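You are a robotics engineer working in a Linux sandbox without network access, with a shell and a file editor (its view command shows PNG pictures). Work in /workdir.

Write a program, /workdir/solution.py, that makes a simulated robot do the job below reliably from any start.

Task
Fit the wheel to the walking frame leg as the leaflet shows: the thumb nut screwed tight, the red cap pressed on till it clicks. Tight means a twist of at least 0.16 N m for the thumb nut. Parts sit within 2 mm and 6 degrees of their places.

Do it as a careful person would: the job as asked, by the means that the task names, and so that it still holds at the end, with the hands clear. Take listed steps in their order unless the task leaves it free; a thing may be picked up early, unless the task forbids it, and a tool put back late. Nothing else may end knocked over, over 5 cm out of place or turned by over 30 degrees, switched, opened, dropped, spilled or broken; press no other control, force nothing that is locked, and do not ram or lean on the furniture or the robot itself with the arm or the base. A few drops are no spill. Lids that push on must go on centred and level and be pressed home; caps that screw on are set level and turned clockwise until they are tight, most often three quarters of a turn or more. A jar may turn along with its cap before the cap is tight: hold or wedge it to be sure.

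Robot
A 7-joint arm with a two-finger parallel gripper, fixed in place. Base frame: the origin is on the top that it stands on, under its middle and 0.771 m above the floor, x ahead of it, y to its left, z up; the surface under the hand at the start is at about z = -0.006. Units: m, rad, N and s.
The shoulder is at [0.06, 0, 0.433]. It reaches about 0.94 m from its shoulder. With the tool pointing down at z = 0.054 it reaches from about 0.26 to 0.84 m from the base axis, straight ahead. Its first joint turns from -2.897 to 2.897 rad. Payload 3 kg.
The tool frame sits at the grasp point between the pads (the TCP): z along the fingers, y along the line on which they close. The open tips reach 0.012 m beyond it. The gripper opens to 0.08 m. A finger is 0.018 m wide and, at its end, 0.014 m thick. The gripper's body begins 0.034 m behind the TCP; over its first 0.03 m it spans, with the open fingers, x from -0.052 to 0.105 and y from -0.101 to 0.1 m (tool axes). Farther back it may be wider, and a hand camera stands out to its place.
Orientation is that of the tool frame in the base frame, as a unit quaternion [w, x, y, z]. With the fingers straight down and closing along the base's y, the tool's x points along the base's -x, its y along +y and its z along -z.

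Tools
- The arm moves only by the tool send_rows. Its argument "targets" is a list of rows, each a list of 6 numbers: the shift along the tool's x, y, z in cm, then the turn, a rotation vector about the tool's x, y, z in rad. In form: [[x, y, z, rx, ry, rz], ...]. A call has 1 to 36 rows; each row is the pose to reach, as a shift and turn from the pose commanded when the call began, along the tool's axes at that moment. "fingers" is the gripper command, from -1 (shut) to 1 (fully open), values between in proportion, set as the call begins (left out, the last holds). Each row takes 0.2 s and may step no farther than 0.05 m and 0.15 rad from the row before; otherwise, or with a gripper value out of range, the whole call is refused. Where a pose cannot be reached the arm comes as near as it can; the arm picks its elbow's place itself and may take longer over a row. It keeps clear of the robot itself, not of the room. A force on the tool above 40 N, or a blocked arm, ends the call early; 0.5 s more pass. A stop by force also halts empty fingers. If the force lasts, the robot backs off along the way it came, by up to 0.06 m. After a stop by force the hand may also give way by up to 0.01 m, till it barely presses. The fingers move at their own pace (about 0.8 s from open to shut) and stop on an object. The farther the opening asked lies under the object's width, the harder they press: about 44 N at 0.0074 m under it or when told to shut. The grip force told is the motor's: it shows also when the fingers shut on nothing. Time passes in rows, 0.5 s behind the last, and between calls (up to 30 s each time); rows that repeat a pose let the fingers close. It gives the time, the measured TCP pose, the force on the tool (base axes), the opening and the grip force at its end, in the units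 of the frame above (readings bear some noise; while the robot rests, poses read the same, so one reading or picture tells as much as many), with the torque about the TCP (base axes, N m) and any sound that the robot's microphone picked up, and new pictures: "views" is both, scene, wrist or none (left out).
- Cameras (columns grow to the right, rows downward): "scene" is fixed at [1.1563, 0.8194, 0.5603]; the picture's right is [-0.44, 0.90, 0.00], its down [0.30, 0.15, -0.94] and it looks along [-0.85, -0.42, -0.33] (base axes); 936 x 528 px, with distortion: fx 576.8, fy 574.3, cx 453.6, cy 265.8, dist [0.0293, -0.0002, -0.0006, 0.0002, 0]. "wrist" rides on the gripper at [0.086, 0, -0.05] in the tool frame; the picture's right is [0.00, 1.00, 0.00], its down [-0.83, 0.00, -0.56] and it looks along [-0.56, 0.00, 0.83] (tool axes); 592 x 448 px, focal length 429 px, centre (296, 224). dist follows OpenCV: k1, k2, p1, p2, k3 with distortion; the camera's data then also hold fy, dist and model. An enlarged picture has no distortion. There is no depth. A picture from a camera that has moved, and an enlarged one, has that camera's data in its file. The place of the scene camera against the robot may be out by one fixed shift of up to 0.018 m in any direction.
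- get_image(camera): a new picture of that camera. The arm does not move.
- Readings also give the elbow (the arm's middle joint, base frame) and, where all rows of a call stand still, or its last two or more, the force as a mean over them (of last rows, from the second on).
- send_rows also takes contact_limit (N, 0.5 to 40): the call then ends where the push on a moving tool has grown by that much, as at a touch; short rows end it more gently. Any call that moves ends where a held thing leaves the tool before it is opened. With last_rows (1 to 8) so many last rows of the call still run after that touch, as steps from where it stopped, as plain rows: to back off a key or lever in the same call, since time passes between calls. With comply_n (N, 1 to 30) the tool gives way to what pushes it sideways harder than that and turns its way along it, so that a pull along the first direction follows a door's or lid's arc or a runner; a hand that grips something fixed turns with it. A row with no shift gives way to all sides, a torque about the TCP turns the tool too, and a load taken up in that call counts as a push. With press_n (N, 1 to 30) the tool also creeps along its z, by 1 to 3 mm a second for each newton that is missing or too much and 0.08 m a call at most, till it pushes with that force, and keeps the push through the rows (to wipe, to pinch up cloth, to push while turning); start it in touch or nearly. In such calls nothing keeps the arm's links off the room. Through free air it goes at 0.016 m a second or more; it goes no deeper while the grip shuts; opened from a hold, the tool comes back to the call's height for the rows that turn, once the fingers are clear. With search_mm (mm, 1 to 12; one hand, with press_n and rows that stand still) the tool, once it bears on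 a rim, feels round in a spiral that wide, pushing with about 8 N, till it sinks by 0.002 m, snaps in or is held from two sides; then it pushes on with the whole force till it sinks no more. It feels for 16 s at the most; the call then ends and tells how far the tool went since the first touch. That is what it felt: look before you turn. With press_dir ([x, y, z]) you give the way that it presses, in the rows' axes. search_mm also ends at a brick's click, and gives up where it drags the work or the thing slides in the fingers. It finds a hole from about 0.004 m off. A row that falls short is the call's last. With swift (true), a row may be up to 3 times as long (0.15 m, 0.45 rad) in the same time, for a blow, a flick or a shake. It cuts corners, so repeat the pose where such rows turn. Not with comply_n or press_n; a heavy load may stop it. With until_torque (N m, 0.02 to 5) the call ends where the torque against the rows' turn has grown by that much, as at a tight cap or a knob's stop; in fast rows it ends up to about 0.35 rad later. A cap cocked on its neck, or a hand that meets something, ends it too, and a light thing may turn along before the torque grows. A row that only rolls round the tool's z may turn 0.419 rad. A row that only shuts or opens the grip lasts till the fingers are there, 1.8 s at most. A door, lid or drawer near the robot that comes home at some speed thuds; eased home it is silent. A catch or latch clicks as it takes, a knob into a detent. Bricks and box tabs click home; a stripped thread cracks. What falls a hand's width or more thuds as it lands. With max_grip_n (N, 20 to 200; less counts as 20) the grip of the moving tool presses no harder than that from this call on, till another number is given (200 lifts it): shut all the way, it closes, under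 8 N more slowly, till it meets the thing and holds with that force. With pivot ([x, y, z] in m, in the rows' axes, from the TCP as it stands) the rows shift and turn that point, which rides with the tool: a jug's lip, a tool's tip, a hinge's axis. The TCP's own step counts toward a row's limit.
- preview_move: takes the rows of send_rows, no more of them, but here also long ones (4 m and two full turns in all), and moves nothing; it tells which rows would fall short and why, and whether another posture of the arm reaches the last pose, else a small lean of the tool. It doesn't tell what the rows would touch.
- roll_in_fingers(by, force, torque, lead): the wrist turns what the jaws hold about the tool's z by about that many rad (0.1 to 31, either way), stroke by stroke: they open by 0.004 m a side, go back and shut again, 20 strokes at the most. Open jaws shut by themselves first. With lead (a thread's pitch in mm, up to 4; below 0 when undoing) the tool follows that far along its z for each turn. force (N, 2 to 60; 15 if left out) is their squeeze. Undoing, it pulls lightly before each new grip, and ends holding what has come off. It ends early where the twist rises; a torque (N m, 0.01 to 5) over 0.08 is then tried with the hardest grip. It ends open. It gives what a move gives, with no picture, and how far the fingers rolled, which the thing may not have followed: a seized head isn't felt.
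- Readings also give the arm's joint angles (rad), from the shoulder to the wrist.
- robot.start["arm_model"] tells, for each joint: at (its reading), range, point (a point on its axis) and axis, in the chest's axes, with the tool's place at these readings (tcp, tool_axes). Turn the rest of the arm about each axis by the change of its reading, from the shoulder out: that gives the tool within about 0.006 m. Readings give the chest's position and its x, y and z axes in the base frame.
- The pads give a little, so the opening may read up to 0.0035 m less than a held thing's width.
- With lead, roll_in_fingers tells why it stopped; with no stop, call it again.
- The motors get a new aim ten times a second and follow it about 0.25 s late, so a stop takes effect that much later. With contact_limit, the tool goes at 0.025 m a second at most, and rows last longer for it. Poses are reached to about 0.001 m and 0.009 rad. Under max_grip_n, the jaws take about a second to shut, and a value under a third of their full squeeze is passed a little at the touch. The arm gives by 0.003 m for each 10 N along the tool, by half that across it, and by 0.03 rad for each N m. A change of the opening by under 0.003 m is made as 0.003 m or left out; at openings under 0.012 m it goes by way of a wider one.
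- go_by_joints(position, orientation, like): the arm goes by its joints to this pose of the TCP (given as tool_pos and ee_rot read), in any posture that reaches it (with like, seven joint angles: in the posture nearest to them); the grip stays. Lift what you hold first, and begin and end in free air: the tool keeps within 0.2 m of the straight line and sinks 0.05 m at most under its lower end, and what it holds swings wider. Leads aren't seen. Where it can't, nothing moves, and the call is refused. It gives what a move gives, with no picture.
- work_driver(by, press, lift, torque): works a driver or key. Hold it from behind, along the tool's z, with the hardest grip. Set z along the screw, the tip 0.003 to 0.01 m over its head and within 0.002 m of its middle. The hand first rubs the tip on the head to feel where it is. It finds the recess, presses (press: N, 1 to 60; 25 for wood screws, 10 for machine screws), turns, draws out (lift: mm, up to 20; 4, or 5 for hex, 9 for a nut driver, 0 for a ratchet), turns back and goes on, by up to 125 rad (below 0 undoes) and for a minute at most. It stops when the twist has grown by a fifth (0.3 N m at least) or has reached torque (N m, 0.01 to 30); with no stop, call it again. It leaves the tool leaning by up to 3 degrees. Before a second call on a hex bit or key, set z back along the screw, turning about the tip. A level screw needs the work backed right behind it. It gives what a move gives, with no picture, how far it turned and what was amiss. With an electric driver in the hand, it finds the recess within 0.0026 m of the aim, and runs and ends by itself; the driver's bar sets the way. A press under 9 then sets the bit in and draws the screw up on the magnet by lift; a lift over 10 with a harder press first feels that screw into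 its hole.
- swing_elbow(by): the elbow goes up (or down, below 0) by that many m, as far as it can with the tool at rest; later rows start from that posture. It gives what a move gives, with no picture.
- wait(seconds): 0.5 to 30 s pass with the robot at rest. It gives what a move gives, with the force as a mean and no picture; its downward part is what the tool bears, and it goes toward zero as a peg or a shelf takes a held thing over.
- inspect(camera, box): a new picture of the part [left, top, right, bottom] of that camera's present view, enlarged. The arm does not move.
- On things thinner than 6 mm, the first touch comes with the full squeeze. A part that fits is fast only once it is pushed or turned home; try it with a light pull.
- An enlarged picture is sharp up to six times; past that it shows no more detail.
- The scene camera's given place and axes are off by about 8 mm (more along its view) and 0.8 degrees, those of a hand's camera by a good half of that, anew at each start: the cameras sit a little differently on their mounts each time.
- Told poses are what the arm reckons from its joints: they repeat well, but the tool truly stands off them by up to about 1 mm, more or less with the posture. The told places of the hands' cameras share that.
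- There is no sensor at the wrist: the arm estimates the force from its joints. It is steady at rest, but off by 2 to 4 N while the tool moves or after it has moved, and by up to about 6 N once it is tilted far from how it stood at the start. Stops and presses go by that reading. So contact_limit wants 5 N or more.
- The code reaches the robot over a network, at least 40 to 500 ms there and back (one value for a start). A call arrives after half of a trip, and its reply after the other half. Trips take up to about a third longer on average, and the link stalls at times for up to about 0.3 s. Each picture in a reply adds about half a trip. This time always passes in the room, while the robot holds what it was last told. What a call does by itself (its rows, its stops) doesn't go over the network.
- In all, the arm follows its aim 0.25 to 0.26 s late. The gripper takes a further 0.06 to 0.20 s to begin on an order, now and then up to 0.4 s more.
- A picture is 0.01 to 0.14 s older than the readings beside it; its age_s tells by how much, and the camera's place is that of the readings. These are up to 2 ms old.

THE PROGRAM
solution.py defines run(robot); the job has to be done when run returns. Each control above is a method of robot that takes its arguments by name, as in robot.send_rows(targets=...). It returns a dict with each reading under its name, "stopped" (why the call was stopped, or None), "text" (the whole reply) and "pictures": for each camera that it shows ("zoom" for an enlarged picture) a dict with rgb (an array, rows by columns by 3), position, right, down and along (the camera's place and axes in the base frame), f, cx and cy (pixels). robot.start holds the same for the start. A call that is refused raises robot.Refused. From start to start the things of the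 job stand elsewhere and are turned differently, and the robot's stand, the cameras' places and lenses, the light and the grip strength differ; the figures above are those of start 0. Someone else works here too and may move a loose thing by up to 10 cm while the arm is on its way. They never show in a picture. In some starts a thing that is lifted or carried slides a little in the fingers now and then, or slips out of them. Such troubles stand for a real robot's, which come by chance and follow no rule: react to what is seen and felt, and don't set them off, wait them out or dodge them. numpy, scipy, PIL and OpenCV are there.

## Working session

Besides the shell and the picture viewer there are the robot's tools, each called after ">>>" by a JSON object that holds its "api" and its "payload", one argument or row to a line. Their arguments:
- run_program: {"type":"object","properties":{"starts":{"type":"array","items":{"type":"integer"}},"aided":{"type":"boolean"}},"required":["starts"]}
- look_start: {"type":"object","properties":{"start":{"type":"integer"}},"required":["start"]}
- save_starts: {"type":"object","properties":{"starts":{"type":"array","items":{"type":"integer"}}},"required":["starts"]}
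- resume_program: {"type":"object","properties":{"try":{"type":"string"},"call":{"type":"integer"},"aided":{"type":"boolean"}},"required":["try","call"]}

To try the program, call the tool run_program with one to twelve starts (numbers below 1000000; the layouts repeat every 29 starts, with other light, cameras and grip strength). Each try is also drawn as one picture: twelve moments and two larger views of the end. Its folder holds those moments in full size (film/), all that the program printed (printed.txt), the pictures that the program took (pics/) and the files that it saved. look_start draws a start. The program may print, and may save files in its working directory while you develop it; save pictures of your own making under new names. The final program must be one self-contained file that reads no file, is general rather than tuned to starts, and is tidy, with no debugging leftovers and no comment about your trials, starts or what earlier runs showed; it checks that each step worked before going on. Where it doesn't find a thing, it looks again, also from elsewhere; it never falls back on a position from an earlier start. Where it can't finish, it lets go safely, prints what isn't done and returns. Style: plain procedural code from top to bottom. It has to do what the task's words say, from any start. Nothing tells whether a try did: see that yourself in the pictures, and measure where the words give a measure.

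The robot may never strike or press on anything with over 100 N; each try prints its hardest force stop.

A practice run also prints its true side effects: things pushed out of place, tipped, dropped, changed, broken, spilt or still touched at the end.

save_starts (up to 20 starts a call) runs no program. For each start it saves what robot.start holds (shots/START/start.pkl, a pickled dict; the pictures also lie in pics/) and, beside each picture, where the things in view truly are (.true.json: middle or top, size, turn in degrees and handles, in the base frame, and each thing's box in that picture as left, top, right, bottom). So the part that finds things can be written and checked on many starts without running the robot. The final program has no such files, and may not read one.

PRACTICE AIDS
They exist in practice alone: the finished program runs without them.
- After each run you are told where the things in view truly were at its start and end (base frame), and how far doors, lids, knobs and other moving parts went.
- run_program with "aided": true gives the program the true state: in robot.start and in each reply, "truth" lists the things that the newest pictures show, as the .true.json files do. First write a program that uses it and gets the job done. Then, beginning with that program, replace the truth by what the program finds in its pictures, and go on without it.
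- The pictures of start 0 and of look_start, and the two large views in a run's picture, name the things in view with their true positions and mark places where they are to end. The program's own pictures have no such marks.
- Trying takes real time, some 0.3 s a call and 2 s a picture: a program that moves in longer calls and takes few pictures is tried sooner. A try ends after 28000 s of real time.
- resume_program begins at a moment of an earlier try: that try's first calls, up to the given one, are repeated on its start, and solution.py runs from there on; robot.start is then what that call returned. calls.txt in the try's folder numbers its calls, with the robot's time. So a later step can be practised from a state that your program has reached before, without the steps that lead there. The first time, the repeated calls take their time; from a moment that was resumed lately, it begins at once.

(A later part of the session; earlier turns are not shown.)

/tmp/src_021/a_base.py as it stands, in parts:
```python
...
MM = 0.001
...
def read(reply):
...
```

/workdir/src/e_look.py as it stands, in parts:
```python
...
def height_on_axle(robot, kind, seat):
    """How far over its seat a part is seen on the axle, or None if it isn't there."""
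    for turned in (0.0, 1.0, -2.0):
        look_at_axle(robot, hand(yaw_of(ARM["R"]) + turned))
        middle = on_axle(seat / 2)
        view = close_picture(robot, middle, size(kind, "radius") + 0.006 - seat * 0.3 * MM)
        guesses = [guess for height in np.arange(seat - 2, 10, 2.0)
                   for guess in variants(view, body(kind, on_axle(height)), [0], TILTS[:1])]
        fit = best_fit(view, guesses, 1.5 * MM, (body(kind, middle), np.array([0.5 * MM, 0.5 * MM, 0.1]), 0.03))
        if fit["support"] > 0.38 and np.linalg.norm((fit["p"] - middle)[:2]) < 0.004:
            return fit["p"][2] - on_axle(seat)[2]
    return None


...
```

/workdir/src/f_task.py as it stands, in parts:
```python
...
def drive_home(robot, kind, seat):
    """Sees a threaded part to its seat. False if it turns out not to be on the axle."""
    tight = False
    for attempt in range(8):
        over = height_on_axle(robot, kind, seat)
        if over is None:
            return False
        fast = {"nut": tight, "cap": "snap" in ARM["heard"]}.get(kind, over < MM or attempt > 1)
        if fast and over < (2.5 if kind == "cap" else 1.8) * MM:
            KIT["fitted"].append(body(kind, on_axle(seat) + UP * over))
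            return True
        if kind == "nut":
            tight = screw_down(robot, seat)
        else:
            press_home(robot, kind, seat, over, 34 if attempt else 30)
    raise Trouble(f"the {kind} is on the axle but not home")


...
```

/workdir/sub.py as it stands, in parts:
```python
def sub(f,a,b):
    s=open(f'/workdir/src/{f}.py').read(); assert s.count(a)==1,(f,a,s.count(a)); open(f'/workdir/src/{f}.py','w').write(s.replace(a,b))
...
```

```bash
cd /workdir && python3 - <<'P'
exec(open('/workdir/sub.py').read())
sub('e_look','fit["support"] > 0.38 and','fit["support"] > 0.32 and')
sub('f_task','''    tight = False
    for attempt in range(8):
        over =''','''    tight, tolerance = False, {"spacer": 3.5, "cap": 2.5}.get(kind, 1.8) * MM
    for attempt in range(8):
        over =''')
sub('f_task','over < MM or attempt > 1)','over < 0.55 * tolerance or attempt > 1)')
sub('f_task','if fast and over < (2.5 if kind == "cap" else 1.8) * MM:','if fast and over < tolerance:')
P
grep -n "twist" src/*.py; ./build.sh dev; cat src/dev.py; cat sm.py
```

```text
src/a_base.py:123:               twist=reply["moment"][2], force=np.array(reply["contact_force"]),
src/dev.py:75:for _n in TRACED if 'TRACED' in globals() else ('survey', 'search', 'find_axle', 'see_all_round', 'calibrate', 'measure_kit', 'height_on_axle', 'look_in_hand', 'lost', 'reach_for', 'pick', 'put_down', 'clear_way_for_wheel', 'hover', 'slide_on', 'put_on_axle', 'press_home', 'carried_twist', 'screw_down', 'drive_home', 'fit_part', 'let_go'):
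src/x_probe.py:14:        y0 = _yaw(robot); set_jaws(robot, 0); read(robot.wait(seconds=1)); m0 = ARM['twist']; ms = []
src/x_probe.py:16:            read(robot.send_rows(targets=[[0, 0, 0, 0, 0, 0.012]] * 3)); ms.append(round(ARM['twist'] - m0, 2))
src/x_probe.py:18:        m1 = ARM['twist']; set_jaws(robot, 0.045); read(robot.wait(seconds=1))
src/x_probe.py:19:        say('PROBE torque', ms, 'carried', m1 - ARM['twist'], y0, _yaw(robot))
1512 lines


# ---- development logger
import pickle as _pk, time as _tm, os as _os, traceback as _tb, sys as _sys
np.set_printoptions(precision=4, suppress=True, linewidth=200)
_OUT = open('out.txt', 'w'); _LOG = []; _TAG = ['']; _TRUTH = {}
_NAMES = {'axle spacer':'spacer','ball bearing':'bearing','frame wheel':'wheel','thick washer':'washer','thumb nut':'nut','axle cap':'cap'}
def say(*a): print(*a, file=_OUT, flush=True)
def _who(k=2, n=4):
    fr = _sys._getframe(k); st = []
    while fr and fr.f_code.co_name != 'run' and len(st) < 12:
        if fr.f_code.co_name not in ('g', '<genexpr>', '<listcomp>'): st.append(fr.f_code.co_name)
        fr = fr.f_back
    return '<'.join(st[:n])
def _true(kind, p):
    T = _TRUTH.get('now') or []
    if kind == 'axle':
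        c = []
        for t in T:
            if t['name'] == 'walking frame leg':
                u = heading(np.radians(t['yaw'])); a = np.array(t['centre']) + u * (t['size'][0] / 2 - t['size'][1] / 2); a[2] = t['foot_top_z'][1]; c.append((a, t))
    else:
        c = [(np.array(t['centre']), t) for t in T if _NAMES.get(t['name']) == kind]
    if not c: return ''
    a, t = min(c, key=lambda e: np.linalg.norm(e[0] - p))
    return f"err {np.round((p - a) * 1000, 1).tolist()} truetilt {t['tilt']}"
class Spy:
    def __init__(s, r): s.r = r; s.start = r.start; s.Refused = r.Refused; s.n = 0; s.t0 = _tm.time()
    def __getattr__(s, name):
        def f(**kw):
            s.n += 1
            r = getattr(s.r, name)(**kw)
            who = _who()
            if 'truth' in r and r.get('pictures'): _TRUTH['now'] = r['truth']
            if 'tool_pos' in r:
                skip = ('clock','tool_pos','ee_rot','contact_force','moment','grip_width','gripper_force','joint angles','elbow','chest','joints allow','mean force')
                extra = [l[:110] for l in r['text'].split('\n') if not l.startswith(skip)]
                o = {k: (round(v, 3) if isinstance(v, float) else v) for k, v in kw.items() if k not in ('targets', 'position', 'orientation', 'like')}
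                say(f"  #{s.n} {name[:6]} {who} t={r['clock']} real={_tm.time()-s.t0:.0f}", r['tool_pos'], 'F', r['contact_force'], 'Mz', r['moment'][2], 'q', np.round(r['joint angles'], 2).tolist(), 'w', r['grip_width'], o, ' / '.join(extra))
            for cam, pic in r.get('pictures', {}).items():
                ok, enc = cv2.imencode('.jpg' if _JPG else '.png', pic['rgb'], [cv2.IMWRITE_JPEG_QUALITY, 97, cv2.IMWRITE_JPEG_SAMPLING_FACTOR, cv2.IMWRITE_JPEG_SAMPLING_FACTOR_444] if _JPG else [])
                _LOG.append(dict(n=s.n, tag=_TAG[0] or _who(3), cam=kw.get('camera'), pic={**pic, 'rgb': enc}, p=ARM['p'].copy(), R=ARM['R'].copy(), width=ARM['width'], truth=r.get('truth'), fix=MODEL['fix'].copy(), fits=[]))
                say(f"  #{s.n} picture {len(_LOG)-1} {who}")
            return r
        return f
_JPG = True
_best_fit = best_fit
def best_fit(view, guesses, window, prior):
    t0 = _tm.process_time()
    fit = _best_fit(view, guesses, window, prior)
    if _LOG: _LOG[-1]['fits'].append(dict(fit=dict(fit), guesses=guesses, window=window, prior=prior, scale=KIT['scale']))
    say(f"FIT pic {len(_LOG)-1} {_who(2, 3)} {fit['kind']} sup {fit['support']:.2f} p {fit['p']} tilt {np.degrees(angle_between(fit['R'][:, 2], UP)):.1f} d {np.round((fit['p'] - prior[0]['p']) * 1000, 1).tolist()} {_true(fit['kind'], fit['p'])} cpu {_tm.process_time()-t0:.1f}")
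    return fit
def _show(v):
    if isinstance(v, dict) and 'kind' in v: return f"<{v['kind']} {v['p']}>"
    if isinstance(v, dict) and 'cost' in v: return f"<plan cost {v['cost']:.2f} p {v['p']} yaw {np.degrees(yaw_of(v['R'])):.0f} lean {np.degrees(np.arcsin(v['R'][2, 0])):.0f}>"
    if isinstance(v, tuple): return ' '.join(_show(x) for x in v)
    if isinstance(v, (str, bool, type(None), np.bool_)): return str(v)
    if isinstance(v, (int, float)): return f'{v:.4g}'
    return '.'
def _trace(name):
    f = globals()[name]
    def g(*a, **k):
        say(f">> {name}", *[_show(x) for x in a[1:]])
        r = f(*a, **k)
        say(f"<< {name} = {_show(r)}")
        if name == 'look_in_hand' and r: say('   held', KIT['held']['p'] * 1000, 'axis', KIT['held']['R'][:, 2])
        if name in ('measure_kit',): say('   fix', MODEL['fix'] * 1000, 'scale', KIT['scale'])
        if name == 'measure_kit':
            _TRUTH['now'] = _TRUTH.get('start')
            for t in KIT['loose'] + [KIT['axle']]: say('   part', t['kind'], t['p'], _true(t['kind'], t['p']))
            say('   mat', KIT['mat_middle'], KIT['mat_half'], KIT['mat_z'])
        return r
    globals()[name] = g
for _n in TRACED if 'TRACED' in globals() else ('survey', 'search', 'find_axle', 'see_all_round', 'calibrate', 'measure_kit', 'height_on_axle', 'look_in_hand', 'lost', 'reach_for', 'pick', 'put_down', 'clear_way_for_wheel', 'hover', 'slide_on', 'put_on_axle', 'press_home', 'carried_twist', 'screw_down', 'drive_home', 'fit_part', 'let_go'):
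    if _n in globals(): _trace(_n)
_PLANS = []
_plan_grasp = plan_grasp
def plan_grasp(part, others, avoid=()):
    lite = lambda t: {k: v for k, v in t.items() if k != 'view'}
    r = _plan_grasp(part, others, avoid)
    _PLANS.append(dict(part=lite(part), others=[lite(o) for o in others], avoid=list(avoid), arm=dict(ARM), result=r, pic=len(_LOG), who=_who()))
    return r
_run = run
def run(robot):
    try:
        _TRUTH['start'] = robot.start.get('truth')
        _run(Spy(robot))
    except BaseException:
        say(_tb.format_exc()); raise
    finally:
        _pk.dump(dict(log=_LOG, plans=_PLANS, model=MODEL, kit={k: v for k, v in KIT.items() if k not in ('loose',)}, truth=robot.start.get('truth')), open('log.pkl', 'wb'))
import sys,glob,re
for f in sorted(glob.glob(f'/workdir/runs/{sys.argv[1]}*/out.txt'),key=lambda s:int(re.search(r'start(\d+)',s)[1])):
    o=[];n='';sup={};stop=0
    for l in open(f):
        l=l.rstrip()
        if l.startswith('  #'):
            n=l.split()[0]
            if 'heard' in l: o.append(n+re.search(r'heard:( \w+)',l)[1].upper())
            if 'left the tool' in l: o.append(n+' LEFT')
            if 'out of reach' in l: o.append(n+' OOR')
            if 'passed its limit' in l: o.append(n+' FSTOP')
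            if 'blocked' in l: o.append(n+' BLOCKED')
            if 'stopped' in l and ('<pick' in l.split()[2] and 'feel' in l.split()[2]): o.append('touch')
            if 'move<slide_on' in l: o.append('peck')
        elif l.startswith('FIT'):
            w=l.split(); k=w[3].split('<')[0][:9]+('@'+w[3].split('<')[1][:4] if w[3].startswith('fit_') else '');s=float(w[6]); sup.setdefault(k,[]).append(s)
            if s<0.56 and 'scan' not in w[3]: o.append(f'low({w[2]} {k} {w[4]} {s})')
        elif l.startswith('>> fit_part'): o.append('| '+l.split()[2][:3]+n)
        elif l.startswith('<< height_on'): v=l.split()[-1]; o.append('h%.1f'%(float(v)*1e3) if v!='None' else 'hNone')
        elif re.match('>> (lost|put_down|press_home|screw_down|stand_up|nudge|see_all_round)',l): o.append(l.split()[1][:5])
        elif re.match(r'<< \w+ = False',l): o.append(n+l.split()[1]+'=F')
        elif 'Traceback' in l: o.append('CRASH')
    print(re.search(r'start(\d+)',f)[1]+':',' '.join(o))
```

>>> {"api": "run_program", "payload": {
  "starts": [61,63,64,65,66,68,69,71,72,73,74,75]
}}

```text
start 61: the program ran to its end; ended at 662 s after 384 calls; force stops 0; side effects: none; picture: runs/023_start61/film.png
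truly, at the start (base frame, m): walking frame leg middle [0.152, 0.355, 0.049], turned 56.0 degrees; axle spacer middle [0.294, 0.341, 0.002], turned -9.0 degrees; ball bearing middle [0.228, 0.201, -0.004], turned -25.0 degrees; frame wheel middle [0.452, 0.608, 0.013], turned -22.0 degrees; ball bearing middle [0.246, 0.246, 0.0], turned 123.0 degrees; thick washer middle [0.358, 0.485, 0.006], turned 56.0 degrees; thumb nut middle [0.28, 0.523, 0.004], turned -112.0 degrees; axle cap middle [0.29, 0.451, 0.004], turned 174.0 degrees; crusher lever middle [0.081, 0.589, 0.137], turned to 80.0 degrees (shut 0.0, open 80.0); wheel jig middle [0.251, 0.444, 0.006], turned 56.0 degrees; tablet crusher middle [0.122, 0.65, 0.026], turned 146.0 degrees; right hearing aid middle [-0.029, 0.55, 0.002], turned 56.0 degrees; hearing aid dish middle [-0.042, 0.531, 0.0], turned 56.0 degrees; comb middle [-0.073, 0.359, -0.005], turned 54.0 degrees
truly, at the end (base frame, m): walking frame leg middle [0.151, 0.352, 0.049], turned 57.0 degrees; ball bearing middle [0.221, 0.459, 0.069], turned -16.0 degrees; frame wheel middle [0.221, 0.46, 0.054], turned -21.0 degrees; thumb nut middle [0.221, 0.46, 0.085], turned 54.0 degrees; axle cap middle [0.221, 0.46, 0.101], turned 167.0 degrees; crusher lever middle [0.081, 0.589, 0.137], turned to 80.0 degrees (shut 0.0, open 80.0); wheel jig middle [0.251, 0.444, 0.006], turned 56.0 degrees; tablet crusher middle [0.122, 0.65, 0.026], turned 146.0 degrees; right hearing aid middle [-0.029, 0.55, 0.002], turned 56.0 degrees; hearing aid dish middle [-0.042, 0.531, 0.0], turned 56.0 degrees; tablet middle [0.285, 0.751, -0.001], turned 146.0 degrees; tablet middle [0.252, 0.773, -0.001], turned 146.0 degrees; comb middle [-0.073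, 0.359, -0.005], turned 54.0 degrees; sunday lid middle [0.148, 0.796, 0.016], turned to -0.0 degrees (shut 0.0, open 115.0); rechargeable battery middle [-0.056, 0.672, 0.018], turned 146.0 degrees; rechargeable battery middle [-0.039, 0.697, 0.018], turned 146.0 degrees
truly, parts that move: crusher lever turns from 0 (shut) to 80 (open) degrees: 80 at the start, 80 to 80 on the way, 80 at the end; top hearing drawer slides from 0 (shut) to 380 (open) mm: 0 at the start, 0 to 0 on the way, 0 at the end; top tablet drawer slides from 0 (shut) to 380 (open) mm: 0 at the start, 0 to 0 on the way, 0 at the end; sunday lid turns from 0 (shut) to 115 (open) degrees: -0 at the start, -0 to -0 on the way, -0 at the end
Done: the wheel is fitted, the nut is tight and the cap has clicked on.

start 63: the program ran to its end; ended at 590 s after 333 calls; force stops 0; side effects: none; picture: runs/023_start63/film.png
truly, at the start (base frame, m): walking frame leg middle [0.121, -0.385, 0.052], turned -82.0 degrees; axle spacer middle [0.005, -0.504, 0.002], turned -80.0 degrees; ball bearing middle [0.017, -0.399, 0.0], turned 108.0 degrees; frame wheel middle [0.096, -0.768, 0.014], turned -96.0 degrees; ball bearing middle [0.011, -0.299, 0.0], turned -82.0 degrees; thick washer middle [0.05, -0.629, 0.006], turned -82.0 degrees; thumb nut middle [0.005, -0.567, 0.004], turned 156.0 degrees; axle cap middle [0.142, -0.592, 0.004], turned 26.0 degrees
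truly, at the end (base frame, m): walking frame leg middle [0.121, -0.384, 0.052], turned -83.0 degrees; frame wheel middle [0.138, -0.516, 0.057], turned -96.0 degrees; ball bearing middle [0.138, -0.517, 0.072], turned -83.0 degrees; thumb nut middle [0.138, -0.517, 0.089], turned -24.0 degrees; axle cap middle [0.138, -0.517, 0.105], turned 26.0 degrees; crusher lever middle [0.328, -0.52, 0.136], turned to 80.0 degrees (shut 0.0, open 80.0); wheel jig middle [0.105, -0.523, 0.006], turned -82.0 degrees; tablet crusher middle [0.338, -0.592, 0.025], turned 8.0 degrees; hearing aid dish middle [0.382, -0.395, -0.001], turned -82.0 degrees; left hearing aid middle [0.379, -0.372, 0.001], turned -82.0 degrees; tablet middle [0.282, -0.776, -0.001], turned 8.0 degrees; tablet middle [0.322, -0.771, -0.001], turned 8.0 degrees; comb middle [0.292, -0.245, -0.005], turned -84.0 degrees; sunday lid middle [0.414, -0.719, 0.016], turned to -0.0 degrees (shut 0.0, open 115.0); tablet middle [0.288, -0.821, -0.001], turned 8.0 degrees; rechargeable battery middle [0.486, -0.492, 0.017], turned 8.0 degrees
truly, parts that move: crusher lever turns from 0 (shut) to 80 (open) degrees: 80 at the start, 80 to 80 on the way, 80 at the end; top hearing drawer slides from 0 (shut) to 380 (open) mm: 0 at the start, 0 to 0 on the way, 0 at the end; top tablet drawer slides from 0 (shut) to 380 (open) mm: 0 at the start, 0 to 0 on the way, 0 at the end; sunday lid turns from 0 (shut) to 115 (open) degrees: -0 at the start, -0 to -0 on the way, -0 at the end
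Done: the wheel is fitted, the nut is tight and the cap has clicked on.

start 64: the program ran to its end; ended at 579 s after 319 calls; force stops 0; side effects: none; picture: runs/023_start64/film.png
truly, at the start (base frame, m): walking frame leg middle [0.29, 0.121, 0.051], turned 13.0 degrees; axle spacer middle [0.384, 0.054, 0.003], turned -106.0 degrees; ball bearing middle [0.291, -0.035, -0.002], turned -9.0 degrees; frame wheel middle [0.712, 0.14, 0.014], turned -22.0 degrees; ball bearing middle [0.34, -0.015, 0.0], turned -57.0 degrees; thick washer middle [0.53, 0.076, 0.007], turned 13.0 degrees; thumb nut middle [0.567, 0.251, 0.005], turned -1.0 degrees; axle cap middle [0.583, 0.185, 0.005], turned 112.0 degrees; wheel jig middle [0.423, 0.119, 0.007], turned 13.0 degrees
truly, at the end (base frame, m): walking frame leg middle [0.288, 0.12, 0.051], turned 13.0 degrees; ball bearing middle [0.414, 0.15, 0.071], turned -8.0 degrees; frame wheel middle [0.414, 0.15, 0.056], turned -21.0 degrees; thumb nut middle [0.414, 0.15, 0.087], turned -37.0 degrees; axle cap middle [0.414, 0.15, 0.103], turned 112.0 degrees; crusher lever middle [0.397, 0.341, 0.138], turned to 80.0 degrees (shut 0.0, open 80.0); wheel jig middle [0.423, 0.118, 0.007], turned 13.0 degrees; tablet crusher middle [0.469, 0.358, 0.027], turned 103.0 degrees; right hearing aid middle [0.291, 0.387, 0.003], turned 13.0 degrees; hearing aid dish middle [0.268, 0.382, 0.001], turned 13.0 degrees; tablet middle [0.658, 0.321, 0.0], turned 103.0 degrees; tablet middle [0.648, 0.359, 0.0], turned 103.0 degrees; comb middle [0.128, 0.276, -0.004], turned 11.0 degrees; sunday lid middle [0.587, 0.446, 0.017], turned to -0.0 degrees (shut 0.0, open 115.0); tablet middle [0.701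, 0.331, 0.0], turned 103.0 degrees; rechargeable battery middle [0.354, 0.495, 0.019], turned 103.0 degrees
truly, parts that move: crusher lever turns from 0 (shut) to 80 (open) degrees: 80 at the start, 80 to 80 on the way, 80 at the end; top hearing drawer slides from 0 (shut) to 380 (open) mm: 0 at the start, 0 to 0 on the way, 0 at the end; top tablet drawer slides from 0 (shut) to 380 (open) mm: 0 at the start, 0 to 0 on the way, 0 at the end; sunday lid turns from 0 (shut) to 115 (open) degrees: -0 at the start, -0 to -0 on the way, -0 at the end
Done: the wheel is fitted, the nut is tight and the cap has clicked on.

start 65: the program ran to its end; ended at 606 s after 336 calls; force stops 0; side effects: none; picture: runs/023_start65/film.png
truly, at the start (base frame, m): walking frame leg middle [0.214, 0.242, 0.049], turned 35.0 degrees; axle spacer middle [0.328, 0.251, 0.0], turned -39.0 degrees; ball bearing middle [0.255, 0.125, -0.002], turned 140.0 degrees; frame wheel middle [0.584, 0.473, 0.012], turned 154.0 degrees; ball bearing middle [0.281, 0.093, -0.006], turned -153.0 degrees; thick washer middle [0.462, 0.293, 0.004], turned 35.0 degrees; thumb nut middle [0.412, 0.315, 0.002], turned 36.0 degrees; axle cap middle [0.521, 0.289, 0.001], turned 82.0 degrees; wheel jig middle [0.343, 0.292, 0.004], turned 35.0 degrees
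truly, at the end (base frame, m): walking frame leg middle [0.212, 0.241, 0.049], turned 35.0 degrees; frame wheel middle [0.321, 0.318, 0.054], turned 153.0 degrees; ball bearing middle [0.321, 0.318, 0.07], turned -153.0 degrees; thick washer middle [0.322, 0.318, 0.076], turned 35.0 degrees; thumb nut middle [0.321, 0.318, 0.087], turned -57.0 degrees; axle cap middle [0.321, 0.318, 0.103], turned 82.0 degrees; crusher lever middle [0.235, 0.488, 0.134], turned to 80.0 degrees (shut 0.0, open 80.0); wheel jig middle [0.343, 0.292, 0.004], turned 35.0 degrees; tablet crusher middle [0.295, 0.531, 0.023], turned 125.0 degrees; hearing aid dish middle [0.1, 0.478, -0.003], turned 35.0 degrees; left hearing aid middle [0.081, 0.465, -0.001], turned 35.0 degrees; tablet middle [0.484, 0.567, -0.003], turned 125.0 degrees; tablet middle [0.461, 0.6, -0.003], turned 125.0 degrees; comb middle [0.01, 0.328, -0.007], turned 33.0 degrees; sunday lid middle [0.372, 0.658, 0.014], turned to -0.0 degrees (shut 0.0, open 115.0); tablet middle [0.521, 0.594, -0.003], turned 125.0 degrees
truly, parts that move: crusher lever turns from 0 (shut) to 80 (open) degrees: 80 at the start, 80 to 80 on the way, 80 at the end; sunday lid turns from 0 (shut) to 115 (open) degrees: -0 at the start, -0 to -0 on the way, -0 at the end; top hearing drawer slides from 0 (shut) to 380 (open) mm: 46.6 at the start, 46.6 to 46.6 on the way, 46.6 at the end; top tablet drawer slides from 0 (shut) to 380 (open) mm: 0 at the start, 0 to 0 on the way, 0 at the end
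Done: the wheel is fitted, the nut is tight and the cap has clicked on.

start 66: the program ran to its end; ended at 560 s after 331 calls; force stops 0; side effects: none; picture: runs/023_start66/film.png
truly, at the start (base frame, m): walking frame leg middle [0.07, -0.32, 0.047], turned -86.0 degrees; axle spacer middle [-0.008, -0.406, 0.001], turned 41.0 degrees; ball bearing middle [-0.061, -0.334, -0.001], turned 80.0 degrees; frame wheel middle [0.031, -0.671, 0.012], turned 26.0 degrees; ball bearing middle [-0.08, -0.28, -0.005], turned -35.0 degrees; thick washer middle [-0.012, -0.545, 0.004], turned -86.0 degrees; thumb nut middle [0.109, -0.532, 0.003], turned 91.0 degrees; axle cap middle [0.129, -0.605, 0.002], turned -17.0 degrees; wheel jig middle [0.047, -0.449, 0.004], turned -86.0 degrees; crusher lever middle [0.27, -0.46, 0.135], turned to 80.0 degrees (shut 0.0, open 80.0)
truly, at the end (base frame, m): walking frame leg middle [0.07, -0.316, 0.047], turned -86.0 degrees; frame wheel middle [0.078, -0.442, 0.052], turned 25.0 degrees; ball bearing middle [0.078, -0.442, 0.067], turned -35.0 degrees; thumb nut middle [0.078, -0.442, 0.083], turned -138.0 degrees; axle cap middle [0.078, -0.442, 0.099], turned -17.0 degrees; crusher lever middle [0.27, -0.46, 0.135], turned to 80.0 degrees (shut 0.0, open 80.0); wheel jig middle [0.047, -0.449, 0.004], turned -86.0 degrees; tablet crusher middle [0.275, -0.533, 0.024], turned 4.0 degrees; right hearing aid middle [0.334, -0.362, 0.0], turned -86.0 degrees; hearing aid dish middle [0.332, -0.339, -0.002], turned -86.0 degrees; left hearing aid middle [0.33, -0.316, 0.0], turned -86.0 degrees; tablet middle [0.207, -0.713, -0.002], turned 4.0 degrees; tablet middle [0.247, -0.71, -0.002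], turned 4.0 degrees; comb middle [0.251, -0.184, -0.006], turned -88.0 degrees; sunday lid middle [0.343, -0.665, 0.015], turned to -0.0 degrees (shut 0.0, open 115.0); rechargeable battery middle [0.429, -0.442, 0.016], turned 4.0 degrees
truly, parts that move: crusher lever turns from 0 (shut) to 80 (open) degrees: 80 at the start, 80 to 80 on the way, 80 at the end; sunday lid turns from 0 (shut) to 115 (open) degrees: -0 at the start, -0 to -0 on the way, -0 at the end; top hearing drawer slides from 0 (shut) to 380 (open) mm: 64.3 at the start, 64.3 to 64.3 on the way, 64.3 at the end; top tablet drawer slides from 0 (shut) to 380 (open) mm: 0 at the start, 0 to 0 on the way, 0 at the end
Done: the wheel is fitted, the nut is tight and the cap has clicked on.

start 68: the program ran to its end; ended at 852 s after 395 calls; force stops 0; side effects: none; picture: runs/023_start68/film.png
truly, at the start (base frame, m): walking frame leg middle [0.186, 0.325, 0.051], turned 48.0 degrees; axle spacer middle [0.345, 0.296, 0.003], turned -24.0 degrees; ball bearing middle [0.249, 0.247, 0.002], turned 64.0 degrees; frame wheel middle [0.451, 0.576, 0.015], turned -73.0 degrees; ball bearing middle [0.308, 0.239, -0.002], turned 45.0 degrees; thick washer middle [0.404, 0.424, 0.008], turned 48.0 degrees; thumb nut middle [0.348, 0.411, 0.006], turned -28.0 degrees; axle cap middle [0.309, 0.48, 0.005], turned -24.0 degrees; crusher lever middle [0.147, 0.566, 0.139], turned to 80.0 degrees (shut 0.0, open 80.0); wheel jig middle [0.295, 0.398, 0.008], turned 48.0 degrees; tablet crusher middle [0.195, 0.62, 0.028], turned 138.0 degrees; right hearing aid middle [0.032, 0.543, 0.004], turned 48.0 degrees; hearing aid dish middle [0.017, 0.525, 0.002],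 turned 48.0 degrees; tablet middle [0.372, 0.698, 0.001], turned 138.0 degrees
truly, at the end (base frame, m): walking frame leg middle [0.185, 0.323, 0.051], turned 48.0 degrees; frame wheel middle [0.269, 0.417, 0.056], turned -68.0 degrees; ball bearing middle [0.27, 0.418, 0.07], turned 45.0 degrees; thumb nut middle [0.269, 0.417, 0.086], turned -51.0 degrees; axle cap middle [0.269, 0.417, 0.102], turned -24.0 degrees; crusher lever middle [0.147, 0.566, 0.139], turned to 80.0 degrees (shut 0.0, open 80.0); wheel jig middle [0.295, 0.398, 0.008], turned 48.0 degrees; tablet crusher middle [0.195, 0.62, 0.028], turned 138.0 degrees; right hearing aid middle [0.032, 0.543, 0.004], turned 48.0 degrees; hearing aid dish middle [0.017, 0.525, 0.002], turned 48.0 degrees; tablet middle [0.372, 0.698, 0.001], turned 138.0 degrees; tablet middle [0.342, 0.725, 0.001], turned 138.0 degrees; comb middle [-0.037, 0.359, -0.003], turned 46.0 degrees; sunday lid middle [0.242, 0.761, 0.018], turned to -0.0 degrees (shut 0.0, open 115.0); rechargeable battery middle [0.023, 0.667, 0.02], turned 138.0 degrees; rechargeable battery middle [0.043, 0.689, 0.02], turned 138.0 degrees
truly, parts that move: crusher lever turns from 0 (shut) to 80 (open) degrees: 80 at the start, 80 to 80 on the way, 80 at the end; top hearing drawer slides from 0 (shut) to 380 (open) mm: 0 at the start, 0 to 0 on the way, 0 at the end; top tablet drawer slides from 0 (shut) to 380 (open) mm: 0 at the start, 0 to 0 on the way, 0 at the end; sunday lid turns from 0 (shut) to 115 (open) degrees: -0 at the start, -0 to -0 on the way, -0 at the end
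Done: the wheel is fitted, the nut is tight and the cap has clicked on.

start 69: the program ran to its end; ended at 604 s after 315 calls; force stops 0; side effects: none; picture: runs/023_start69/film.png
truly, at the start (base frame, m): walking frame leg middle [0.098, -0.375, 0.047], turned -82.0 degrees; axle spacer middle [0.147, -0.414, 0.0], turned -2.0 degrees; ball bearing middle [-0.037, -0.397, -0.002], turned 109.0 degrees; frame wheel middle [0.125, -0.817, 0.01], turned -37.0 degrees; ball bearing middle [-0.049, -0.335, -0.003], turned -109.0 degrees; thick washer middle [0.032, -0.606, 0.004], turned -82.0 degrees; thumb nut middle [0.022, -0.659, 0.002], turned -64.0 degrees; axle cap middle [0.118, -0.636, 0.002], turned -118.0 degrees; crusher lever middle [0.307, -0.5, 0.135], turned to 80.0 degrees (shut 0.0, open 80.0); right hearing aid middle [0.363, -0.398, 0.0], turned -82.0 degrees; left hearing aid middle [0.357, -0.352, 0.0], turned -82.0 degrees; hearing aid dish middle [0.36, -0.375, -0.002], turned -82.0 degrees; tablet crusher middle [0.317, -0.573, 0.024], turned 8.0 degrees; wheel jig middle [0.083, -0.505, 0.004], turned -82.0 degrees; comb middle [0.268, -0.226, -0.007], turned -84.0 degrees; rechargeable battery middle [0.464, -0.471, 0.016], turned 8.0 degrees
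truly, at the end (base frame, m): walking frame leg middle [0.097, -0.371, 0.047], turned -82.0 degrees; frame wheel middle [0.115, -0.497, 0.052], turned 37.0 degrees; ball bearing middle [0.115, -0.497, 0.067], turned -110.0 degrees; thumb nut middle [0.115, -0.496, 0.083], turned 141.0 degrees; axle cap middle [0.115, -0.496, 0.098], turned -118.0 degrees; crusher lever middle [0.307, -0.5, 0.135], turned to 80.0 degrees (shut 0.0, open 80.0); wheel jig middle [0.083, -0.505, 0.004], turned -82.0 degrees; tablet crusher middle [0.317, -0.573, 0.024], turned 8.0 degrees; hearing aid dish middle [0.36, -0.375, -0.002], turned -82.0 degrees; left hearing aid middle [0.357, -0.352, 0.0], turned -82.0 degrees; tablet middle [0.263, -0.757, -0.002], turned 8.0 degrees; tablet middle [0.303, -0.752, -0.002], turned 8.0 degrees; comb middle [0.268, -0.226, -0.007], turned -84.0 degrees; sunday lid middle [0.395, -0.699, 0.014], turned to -0.0 degrees (shut 0.0, open 115.0); tablet middle [0.269, -0.802, -0.002], turned 8.0 degrees; rechargeable battery middle [0.464, -0.471, 0.016], turned 8.0 degrees
truly, parts that move: crusher lever turns from 0 (shut) to 80 (open) degrees: 80 at the start, 80 to 80 on the way, 80 at the end; top hearing drawer slides from 0 (shut) to 380 (open) mm: 0 at the start, 0 to 0 on the way, 0 at the end; top tablet drawer slides from 0 (shut) to 380 (open) mm: 0 at the start, 0 to 0 on the way, 0 at the end; sunday lid turns from 0 (shut) to 115 (open) degrees: -0 at the start, -0 to -0 on the way, -0 at the end
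Done: the wheel is fitted, the nut is tight and the cap has clicked on.

start 71: the program ran to its end; ended at 964 s after 339 calls; force stops 0; side effects: none; picture: runs/023_start71/film.png
truly, at the start (base frame, m): walking frame leg middle [0.317, 0.045, 0.048], turned -2.0 degrees; axle spacer middle [0.462, -0.041, 0.001], turned 59.0 degrees; ball bearing middle [0.288, -0.097, -0.003], turned -27.0 degrees; frame wheel middle [0.732, -0.004, 0.012], turned -116.0 degrees; ball bearing middle [0.242, -0.077, -0.001], turned 93.0 degrees; thick washer middle [0.534, -0.061, 0.005], turned -2.0 degrees; thumb nut middle [0.593, -0.094, 0.003], turned 72.0 degrees; axle cap middle [0.552, -0.024, 0.002], turned -141.0 degrees; crusher lever middle [0.478, 0.228, 0.136], turned to 80.0 degrees (shut 0.0, open 80.0); hearing aid dryer start button middle [0.444, 0.457, 0.05], slid to -0.0 (shut 0.0, open 0.003); rechargeable battery middle [0.478, 0.388, 0.017], turned 88.0 degrees; rechargeable battery middle [0.508, 0.387, 0.017], turned 88.0 degrees; tablet crusher middle [0.552, 0.225, 0.025], turned 88.0 degrees; hearing aid dryer lid middle [0.413, 0.517, 0.053], turned to -0.0 degrees (shut 0.0, open 105.0); battery charger lid middle [0.573, 0.514, 0.06], turned to -0.0 degrees (shut 0.0, open 105.0); hearing aid dryer middle [0.412, 0.501, 0.019], turned -2.0 degrees
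truly, at the end (base frame, m): walking frame leg middle [0.303, 0.056, 0.049], turned -2.0 degrees; frame wheel middle [0.43, 0.053, 0.056], turned -119.0 degrees; ball bearing middle [0.429, 0.057, 0.07], turned 44.0 degrees; thumb nut middle [0.43, 0.062, 0.085], turned -109.0 degrees; axle cap middle [0.552, -0.024, 0.002], turned -141.0 degrees; crusher lever middle [0.478, 0.228, 0.136], turned to 80.0 degrees (shut 0.0, open 80.0); wheel jig middle [0.443, 0.007, 0.005], turned -2.0 degrees; tablet crusher middle [0.552, 0.225, 0.025], turned 88.0 degrees; tablet middle [0.724, 0.138, -0.002], turned 88.0 degrees; tablet middle [0.725, 0.178, -0.002], turned 88.0 degrees; sunday lid middle [0.69, 0.278, 0.015], turned to -0.0 degrees (shut 0.0, open 115.0); tablet middle [0.768, 0.137, -0.002], turned 88.0 degrees; tablet counting tray middle [0.769, 0.157, -0.003], turned -2.0 degrees; monday lid middle [0.718, 0.277, 0.015], turned to -0.0 degrees (shut 0.0, open 115.0); tablet middle [0.77, 0.177, -0.002], turned 88.0 degrees; tuesday lid middle [0.746, 0.276, 0.015], turned to -0.0 degrees (shut 0.0, open 115.0)
truly, parts that move: crusher lever turns from 0 (shut) to 80 (open) degrees: 80 at the start, 80 to 80 on the way, 80 at the end; hearing aid dryer start button slides from 0 (shut) to 3 (open) mm: -0 at the start, -0 to -0 on the way, -0 at the end; hearing aid dryer lid turns from 0 (shut) to 105 (open) degrees: -0 at the start, -0 to -0 on the way, -0 at the end; battery charger lid turns from 0 (shut) to 105 (open) degrees: -0 at the start, -0 to -0 on the way, -0 at the end; sunday lid turns from 0 (shut) to 115 (open) degrees: -0 at the start, -0 to -0 on the way, -0 at the end; monday lid turns from 0 (shut) to 115 (open) degrees: -0 at the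 start, -0 to -0 on the way, -0 at the end; tuesday lid turns from 0 (shut) to 115 (open) degrees: -0 at the start, -0 to -0 on the way, -0 at the end; top hearing drawer slides from 0 (shut) to 380 (open) mm: 0 at the start, 0 to 0 on the way, 0 at the end
Not done: the axle's tip was not seen. Still to fit: nut, cap.

start 72: the program ran to its end; ended at 590 s after 369 calls; force stops 0; side effects: none; picture: runs/023_start72/film.png
truly, at the start (base frame, m): walking frame leg middle [0.381, 0.035, 0.052], turned -4.0 degrees; axle spacer middle [0.46, -0.062, 0.005], turned -57.0 degrees; ball bearing middle [0.288, -0.104, 0.001], turned -147.0 degrees; frame wheel middle [0.726, -0.003, 0.016], turned -4.0 degrees; ball bearing middle [0.362, -0.109, 0.001], turned -73.0 degrees; thick washer middle [0.595, -0.078, 0.008], turned -4.0 degrees; thumb nut middle [0.675, -0.108, 0.007], turned 21.0 degrees; axle cap middle [0.528, -0.077, 0.006], turned 18.0 degrees
truly, at the end (base frame, m): walking frame leg middle [0.372, 0.035, 0.052], turned -4.0 degrees; ball bearing middle [0.5, 0.026, 0.072], turned -111.0 degrees; frame wheel middle [0.5, 0.026, 0.057], turned -9.0 degrees; thick washer middle [0.5, 0.026, 0.077], turned -13.0 degrees; thumb nut middle [0.499, 0.026, 0.088], turned 115.0 degrees; axle cap middle [0.499, 0.026, 0.103], turned 14.0 degrees; crusher lever middle [0.548, 0.213, 0.139], turned to 80.0 degrees (shut 0.0, open 80.0); wheel jig middle [0.506, -0.006, 0.008], turned -4.0 degrees; tablet crusher middle [0.621, 0.208, 0.028], turned 86.0 degrees; right hearing aid middle [0.46, 0.289, 0.004], turned -4.0 degrees; hearing aid dish middle [0.436, 0.291, 0.002], turned -4.0 degrees; left hearing aid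 middle [0.414, 0.293, 0.004], turned -4.0 degrees; tablet middle [0.79, 0.116, 0.002], turned 86.0 degrees; tablet middle [0.793, 0.156, 0.002], turned 86.0 degrees; comb middle [0.272, 0.232, -0.002], turned -6.0 degrees; sunday lid middle [0.761, 0.257, 0.019], turned to -0.0 degrees (shut 0.0, open 115.0)
truly, parts that move: crusher lever turns from 0 (shut) to 80 (open) degrees: 80 at the start, 80 to 80 on the way, 80 at the end; sunday lid turns from 0 (shut) to 115 (open) degrees: -0 at the start, -0 to -0 on the way, -0 at the end; top hearing drawer slides from 0 (shut) to 380 (open) mm: 0 at the start, 0 to 0 on the way, 0 at the end; top tablet drawer slides from 0 (shut) to 380 (open) mm: 0 at the start, 0 to 0 on the way, 0 at the end
Done: the wheel is fitted, the nut is tight and the cap has clicked on.

start 73: the program ran to its end; ended at 601 s after 354 calls; force stops 0; side effects: none; picture: runs/023_start73/film.png
truly, at the start (base frame, m): walking frame leg middle [0.183, 0.309, 0.055], turned 45.0 degrees; axle spacer middle [0.144, 0.419, 0.001], turned -64.0 degrees; ball bearing middle [0.295, 0.193, -0.001], turned -33.0 degrees; frame wheel middle [0.49, 0.588, 0.017], turned 43.0 degrees; ball bearing middle [0.182, 0.167, 0.003], turned 45.0 degrees; thick washer middle [0.421, 0.402, 0.009], turned 45.0 degrees; thumb nut middle [0.354, 0.448, 0.007], turned -44.0 degrees; axle cap middle [0.459, 0.464, 0.006], turned -99.0 degrees; wheel leaflet middle [-0.249, 0.637, 0.475], turned 47.0 degrees; crusher lever middle [0.164, 0.556, 0.139], turned to 80.0 degrees (shut 0.0, open 80.0); ultraviolet sanitiser start button middle [-0.158, 0.527, 0.053], slid to -0.0 (shut 0.0, open 0.003); left hearing aid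 middle [0.016, 0.506, 0.004], turned 45.0 degrees; toothbrush middle [-0.095, 0.407, 0.003], turned 49.0 degrees; hearing aid dish middle [0.032, 0.522, 0.002], turned 45.0 degrees; comb middle [-0.031, 0.359, -0.003], turned 43.0 degrees; right hearing aid middle [0.048, 0.539, 0.004], turned 45.0 degrees
truly, at the end (base frame, m): walking frame leg middle [0.182, 0.307, 0.055], turned 45.0 degrees; frame wheel middle [0.277, 0.403, 0.06], turned 44.0 degrees; ball bearing middle [0.277, 0.402, 0.076], turned 45.0 degrees; thumb nut middle [0.277, 0.403, 0.092], turned -98.0 degrees; axle cap middle [0.277, 0.403, 0.109], turned -96.0 degrees; crusher lever middle [0.164, 0.556, 0.139], turned to 80.0 degrees (shut 0.0, open 80.0); wheel jig middle [0.303, 0.381, 0.009], turned 45.0 degrees; tablet crusher middle [0.215, 0.608, 0.028], turned 135.0 degrees; hearing aid dish middle [0.032, 0.522, 0.002], turned 45.0 degrees; left hearing aid middle [0.016, 0.506, 0.004], turned 45.0 degrees; tablet middle [0.395, 0.676, 0.002], turned 135.0 degrees; tablet middle [0.367, 0.704, 0.002], turned 135.0 degrees; comb middle [-0.031, 0.359, -0.003], turned 43.0 degrees; sunday lid middle [0.269, 0.746, 0.018], turned to -0.0 degrees (shut 0.0, open 115.0); tablet middle [0.427, 0.708, 0.002], turned 135.0 degrees; rechargeable battery middle [0.045, 0.663, 0.02], turned 135.0 degrees
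truly, parts that move: crusher lever turns from 0 (shut) to 80 (open) degrees: 80 at the start, 80 to 80 on the way, 80 at the end; ultraviolet sanitiser start button slides from 0 (shut) to 3 (open) mm: -0 at the start, -0 to -0 on the way, -0 at the end; top hearing drawer slides from 0 (shut) to 380 (open) mm: 65 at the start, 65 to 65 on the way, 65 at the end; top tablet drawer slides from 0 (shut) to 380 (open) mm: 0 at the start, 0 to 0 on the way, 0 at the end; sunday lid turns from 0 (shut) to 115 (open) degrees: -0 at the start, -0 to -0 on the way, -0 at the end
Done: the wheel is fitted, the nut is tight and the cap has clicked on.

start 74: the program ran to its end; ended at 295 s after 238 calls; force stops 0; side effects: none; picture: runs/023_start74/film.png
truly, at the start (base frame, m): walking frame leg middle [0.056, 0.487, 0.049], turned 75.0 degrees; axle spacer middle [0.186, 0.529, 0.001], turned -90.0 degrees; ball bearing middle [0.162, 0.462, -0.001], turned 55.0 degrees; frame wheel middle [0.188, 0.815, 0.012], turned 143.0 degrees; ball bearing middle [0.123, 0.369, -0.001], turned 75.0 degrees; thick washer middle [0.209, 0.679, 0.005], turned 75.0 degrees; thumb nut middle [0.152, 0.692, 0.003], turned 158.0 degrees; axle cap middle [0.166, 0.637, 0.003], turned -162.0 degrees; wheel jig middle [0.121, 0.604, 0.005], turned 75.0 degrees
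truly, at the end (base frame, m): walking frame leg middle [0.056, 0.487, 0.049], turned 75.0 degrees; axle spacer middle [0.088, 0.613, 0.029], turned -90.0 degrees; ball bearing middle [0.088, 0.613, 0.039], turned 51.0 degrees; frame wheel middle [0.088, 0.613, 0.054], turned -160.0 degrees; ball bearing middle [0.123, 0.369, -0.001], turned 75.0 degrees; thick washer middle [0.209, 0.679, 0.005], turned 75.0 degrees; thumb nut middle [0.152, 0.692, 0.003], turned 158.0 degrees; axle cap middle [0.2, 0.72, 0.003], turned -163.0 degrees; crusher lever middle [-0.087, 0.686, 0.136], turned to 80.0 degrees (shut 0.0, open 80.0); wheel jig middle [0.121, 0.604, 0.005], turned 75.0 degrees; tablet crusher middle [-0.069, 0.757, 0.025], turned 165.0 degrees; right hearing aid middle [-0.179, 0.614, 0.001], turned 75.0 degrees; hearing aid dish middle [-0.185, 0.591, -0.001], turned 75.0 degrees; left hearing aid middle [-0.19, 0.57, 0.001], turned 75.0 degrees; tablet middle [0.053, 0.906, -0.002], turned 165.0 degrees; tablet middle [0.015, 0.917, -0.002], turned 165.0 degrees
truly, parts that move: crusher lever turns from 0 (shut) to 80 (open) degrees: 80 at the start, 80 to 80 on the way, 80 at the end; top hearing drawer slides from 0 (shut) to 380 (open) mm: 37 at the start, 37 to 37 on the way, 37 at the end; top tablet drawer slides from 0 (shut) to 380 (open) mm: 0 at the start, 0 to 0 on the way, 0 at the end
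Not done: there is no free place for the wheel. Still to fit: wheel, bearing, washer, nut, cap.

start 75: the program ran to its end; ended at 602 s after 330 calls; force stops 0; side effects: none; picture: runs/023_start75/film.png
truly, at the start (base frame, m): walking frame leg middle [0.395, 0.029, 0.05], turned -5.0 degrees; axle spacer middle [0.515, -0.04, 0.002], turned 139.0 degrees; ball bearing middle [0.404, -0.074, 0.0], turned 162.0 degrees; frame wheel middle [0.806, -0.038, 0.013], turned -13.0 degrees; ball bearing middle [0.287, -0.059, 0.0], turned -5.0 degrees; thick washer middle [0.615, -0.091, 0.005], turned -5.0 degrees; thumb nut middle [0.681, -0.111, 0.003], turned -26.0 degrees; axle cap middle [0.6, 0.039, 0.003], turned -14.0 degrees; wheel jig middle [0.524, -0.016, 0.005], turned -5.0 degrees
truly, at the end (base frame, m): walking frame leg middle [0.392, 0.029, 0.05], turned -5.0 degrees; frame wheel middle [0.525, 0.017, 0.056], turned -13.0 degrees; ball bearing middle [0.525, 0.018, 0.071], turned -3.0 degrees; thumb nut middle [0.524, 0.018, 0.088], turned -88.0 degrees; axle cap middle [0.524, 0.018, 0.104], turned -14.0 degrees; crusher lever middle [0.569, 0.203, 0.136], turned to 80.0 degrees (shut 0.0, open 80.0); wheel jig middle [0.524, -0.016, 0.005], turned -5.0 degrees; tablet crusher middle [0.642, 0.197, 0.025], turned 85.0 degrees; right hearing aid middle [0.482, 0.281, 0.001], turned -5.0 degrees; hearing aid dish middle [0.459, 0.283, -0.001], turned -5.0 degrees; left hearing aid middle [0.436, 0.285, 0.001], turned -5.0 degrees; tablet middle [0.81, 0.103, -0.001], turned 85.0 degrees; comb middle [0.294, 0.226, -0.006], turned -7.0 degrees; tablet middle [0.813, 0.143, -0.001], turned 85.0 degrees; sunday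 lid middle [0.783, 0.244, 0.015], turned to -0.0 degrees (shut 0.0, open 115.0); rechargeable battery middle [0.576, 0.363, 0.017], turned 85.0 degrees
truly, parts that move: crusher lever turns from 0 (shut) to 80 (open) degrees: 80 at the start, 80 to 80 on the way, 80 at the end; top hearing drawer slides from 0 (shut) to 380 (open) mm: 0 at the start, 0 to 0 on the way, 0 at the end; top tablet drawer slides from 0 (shut) to 380 (open) mm: 0 at the start, 0 to 0 on the way, 0 at the end; sunday lid turns from 0 (shut) to 115 (open) degrees: -0 at the start, -0 to -0 on the way, -0 at the end
Done: the wheel is fitted, the nut is tight and the cap has clicked on.
```

```bash
cd /workdir; python3 sm.py 023; cat sh.sh
```

```text
61: see_a | spa#52 h0.2 | bea#80 h23.9 press h-0.1 | whe#148 low(48 fit_lying@reac cap 0.09) lost #174pick=F put_d h-0.4 | bea#215 h8.9 press h-0.2 | was#268 h-0.3 | nut#291 put_d h9.3 screw h0.2 | cap#352 #376 SNAP h0.5
63: see_a | spa#52 h-0.1 | bea#81 h27.8 press h-0.1 | whe#138 put_d h-0.4 | bea#189 h6.1 press h0.2 | was#241 h-0.3 | nut#263 h10.1 screw h0.3 | cap#301 #325 SNAP h0.5
64: see_a | spa#53 low(25 height_on spacer 0.51) h0.5 | bea#77 h26.0 press h0.3 | whe#137 h-0.6 | bea#172 h7.4 press h-0.3 | was#224 h-0.5 | nut#246 h10.1 screw h-0.0 | cap#287 #303 SNAP h0.5
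65: see_a | spa#54 h1.0 | bea#81 h26.3 press h0.6 | whe#138 h-0.0 | bea#172 h7.4 press h-0.1 | was#220 h-0.3 | nut#244 put_d h11.2 screw h0.2 | cap#302 #323 SNAP h0.7
66: see_a | spa#54 low(25 height_on spacer 0.55) h0.4 | bea#82 h34.9 press h-0.2 | whe#140 h-0.2 | bea#173 h6.5 press h-0.2 | was#224 h-0.2 | nut#245 put_d h8.1 screw h0.2 | cap#301 #323 SNAP h0.4
68: see_a | spa#52 #64 THUD #64 LEFT #64hover=F lost #69put_on_axle=F put_d #82 LEFT lost h0.4 | bea#112 low(36 fit_lying@reac bearing 0.06) lost #120pick=F h22.3 press h-0.0 | whe#171 put_d put_d h-0.4 | bea#246 h17.4 press h-0.0 | was#296 h-0.0 | nut#316 h7.2 screw h0.1 | cap#363 #387 SNAP h0.3
69: see_a | spa#52 h-0.9 | bea#80 h22.9 press h0.4 | whe#143 low(45 look_in_h wheel 0.55) low(46 look_in_h wheel 0.54) low(46 look_in_h wheel 0.53) h-0.5 | bea#178 h6.2 press h0.0 | was#229 h-0.1 | nut#249 h8.9 screw h0.2 | cap#289 #307 SNAP h0.5
71: see_a | spa#53 h0.5 | bea#77 h28.2 press h-0.3 | whe#132 h-0.3 | bea#174 put_d h11.9 press h-0.1 | was#247 h0.0 | nut#268 h7.7 screw #316screw_down=F h0.2 screw #331screw_down=F low(82 fit_axle@look axle 0.19) low(83 fit_axle@look axle 0.14) low(84 fit_axle@look axle 0.36)
72: see_a | spa#53 h-0.4 | bea#78 h34.4 press h0.0 | whe#139 #163 LEFT #163hover=F lost #167put_on_axle=F h-0.3 | bea#202 h16.9 press h0.3 | was#255 h-0.1 | nut#279 h9.5 screw h0.1 | cap#318 put_d #361 SNAP h0.1
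73: see_a | spa#55 h-1.4 | bea#80 h27.9 press h0.0 | whe#141 h0.0 | bea#175 put_d h12.1 press h-0.3 | was#241 h-0.3 | nut#262 put_d h9.3 screw h0.1 | cap#323 #346 SNAP h0.4
74: see_a | spa#51 h0.3 | bea#79 h24.8 press h23.4 press h-0.2 | whe#156 put_d low(52 look_in_h wheel 0.37) low(52 look_in_h wheel 0.27) #195look_in_hand=F #196 LEFT touch lost #202pick=F low(66 look_in_h wheel 0.4) low(66 look_in_h wheel 0.39) #227look_in_hand=F #227hover=F low(67 look_in_h wheel 0.43) low(67 look_in_h wheel 0.38) #231look_in_hand=F #231hover=F low(68 look_in_h wheel 0.43) low(68 look_in_h wheel 0.4) #235look_in_hand=F #235hover=F put_d put_d #236 LEFT
75: see_a | spa#64 h1.1 | bea#86 h27.0 press h0.1 | whe#140 put_d h-0.1 | bea#192 h8.3 press h0.2 | was#239 h0.1 | nut#264 h10.8 screw h0.2 | cap#303 #322 SNAP h0.4
#!/bin/bash
# ./sh.sh RUN [from-pattern] : trace without calls ;  ./sh.sh RUN -c FROM TO : calls
f=runs/$1/out.txt
if [ "$2" = "-c" ]; then awk -v a=$3 -v b=$4 '/^  #/{n=substr($1,2)+0} n>=a&&n<=b' $f | sed -E 's/real=[0-9]* //; s/send_r //; s/; the commanded pose.*//; s/: the force on the tool changed by as much as was asked/ TOUCH/; s/contact_limit/lim/' | if [ -n "$5" ]; then cat; else sed -E 's/q \[[^]]*\] //'; fi | cut -c1-250
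else awk -v p="$2" 'p==""||$0~p{on=1} /^  #/{n=$1} on&&!/^  #/{print n, $0}' $f | grep -vE '^[^ ]* (>> (look_in_hand|height_on_axle|reach_for|hover|slide_on|put_on|drive_home)|<< (look_in_hand = True|press_home|fit_part))' | sed -E 's/ cpu [0-9.]*//; s/<(drive_home|fit_part|put_on_axle|measure_kit)//g' | cut -c1-200; fi
```

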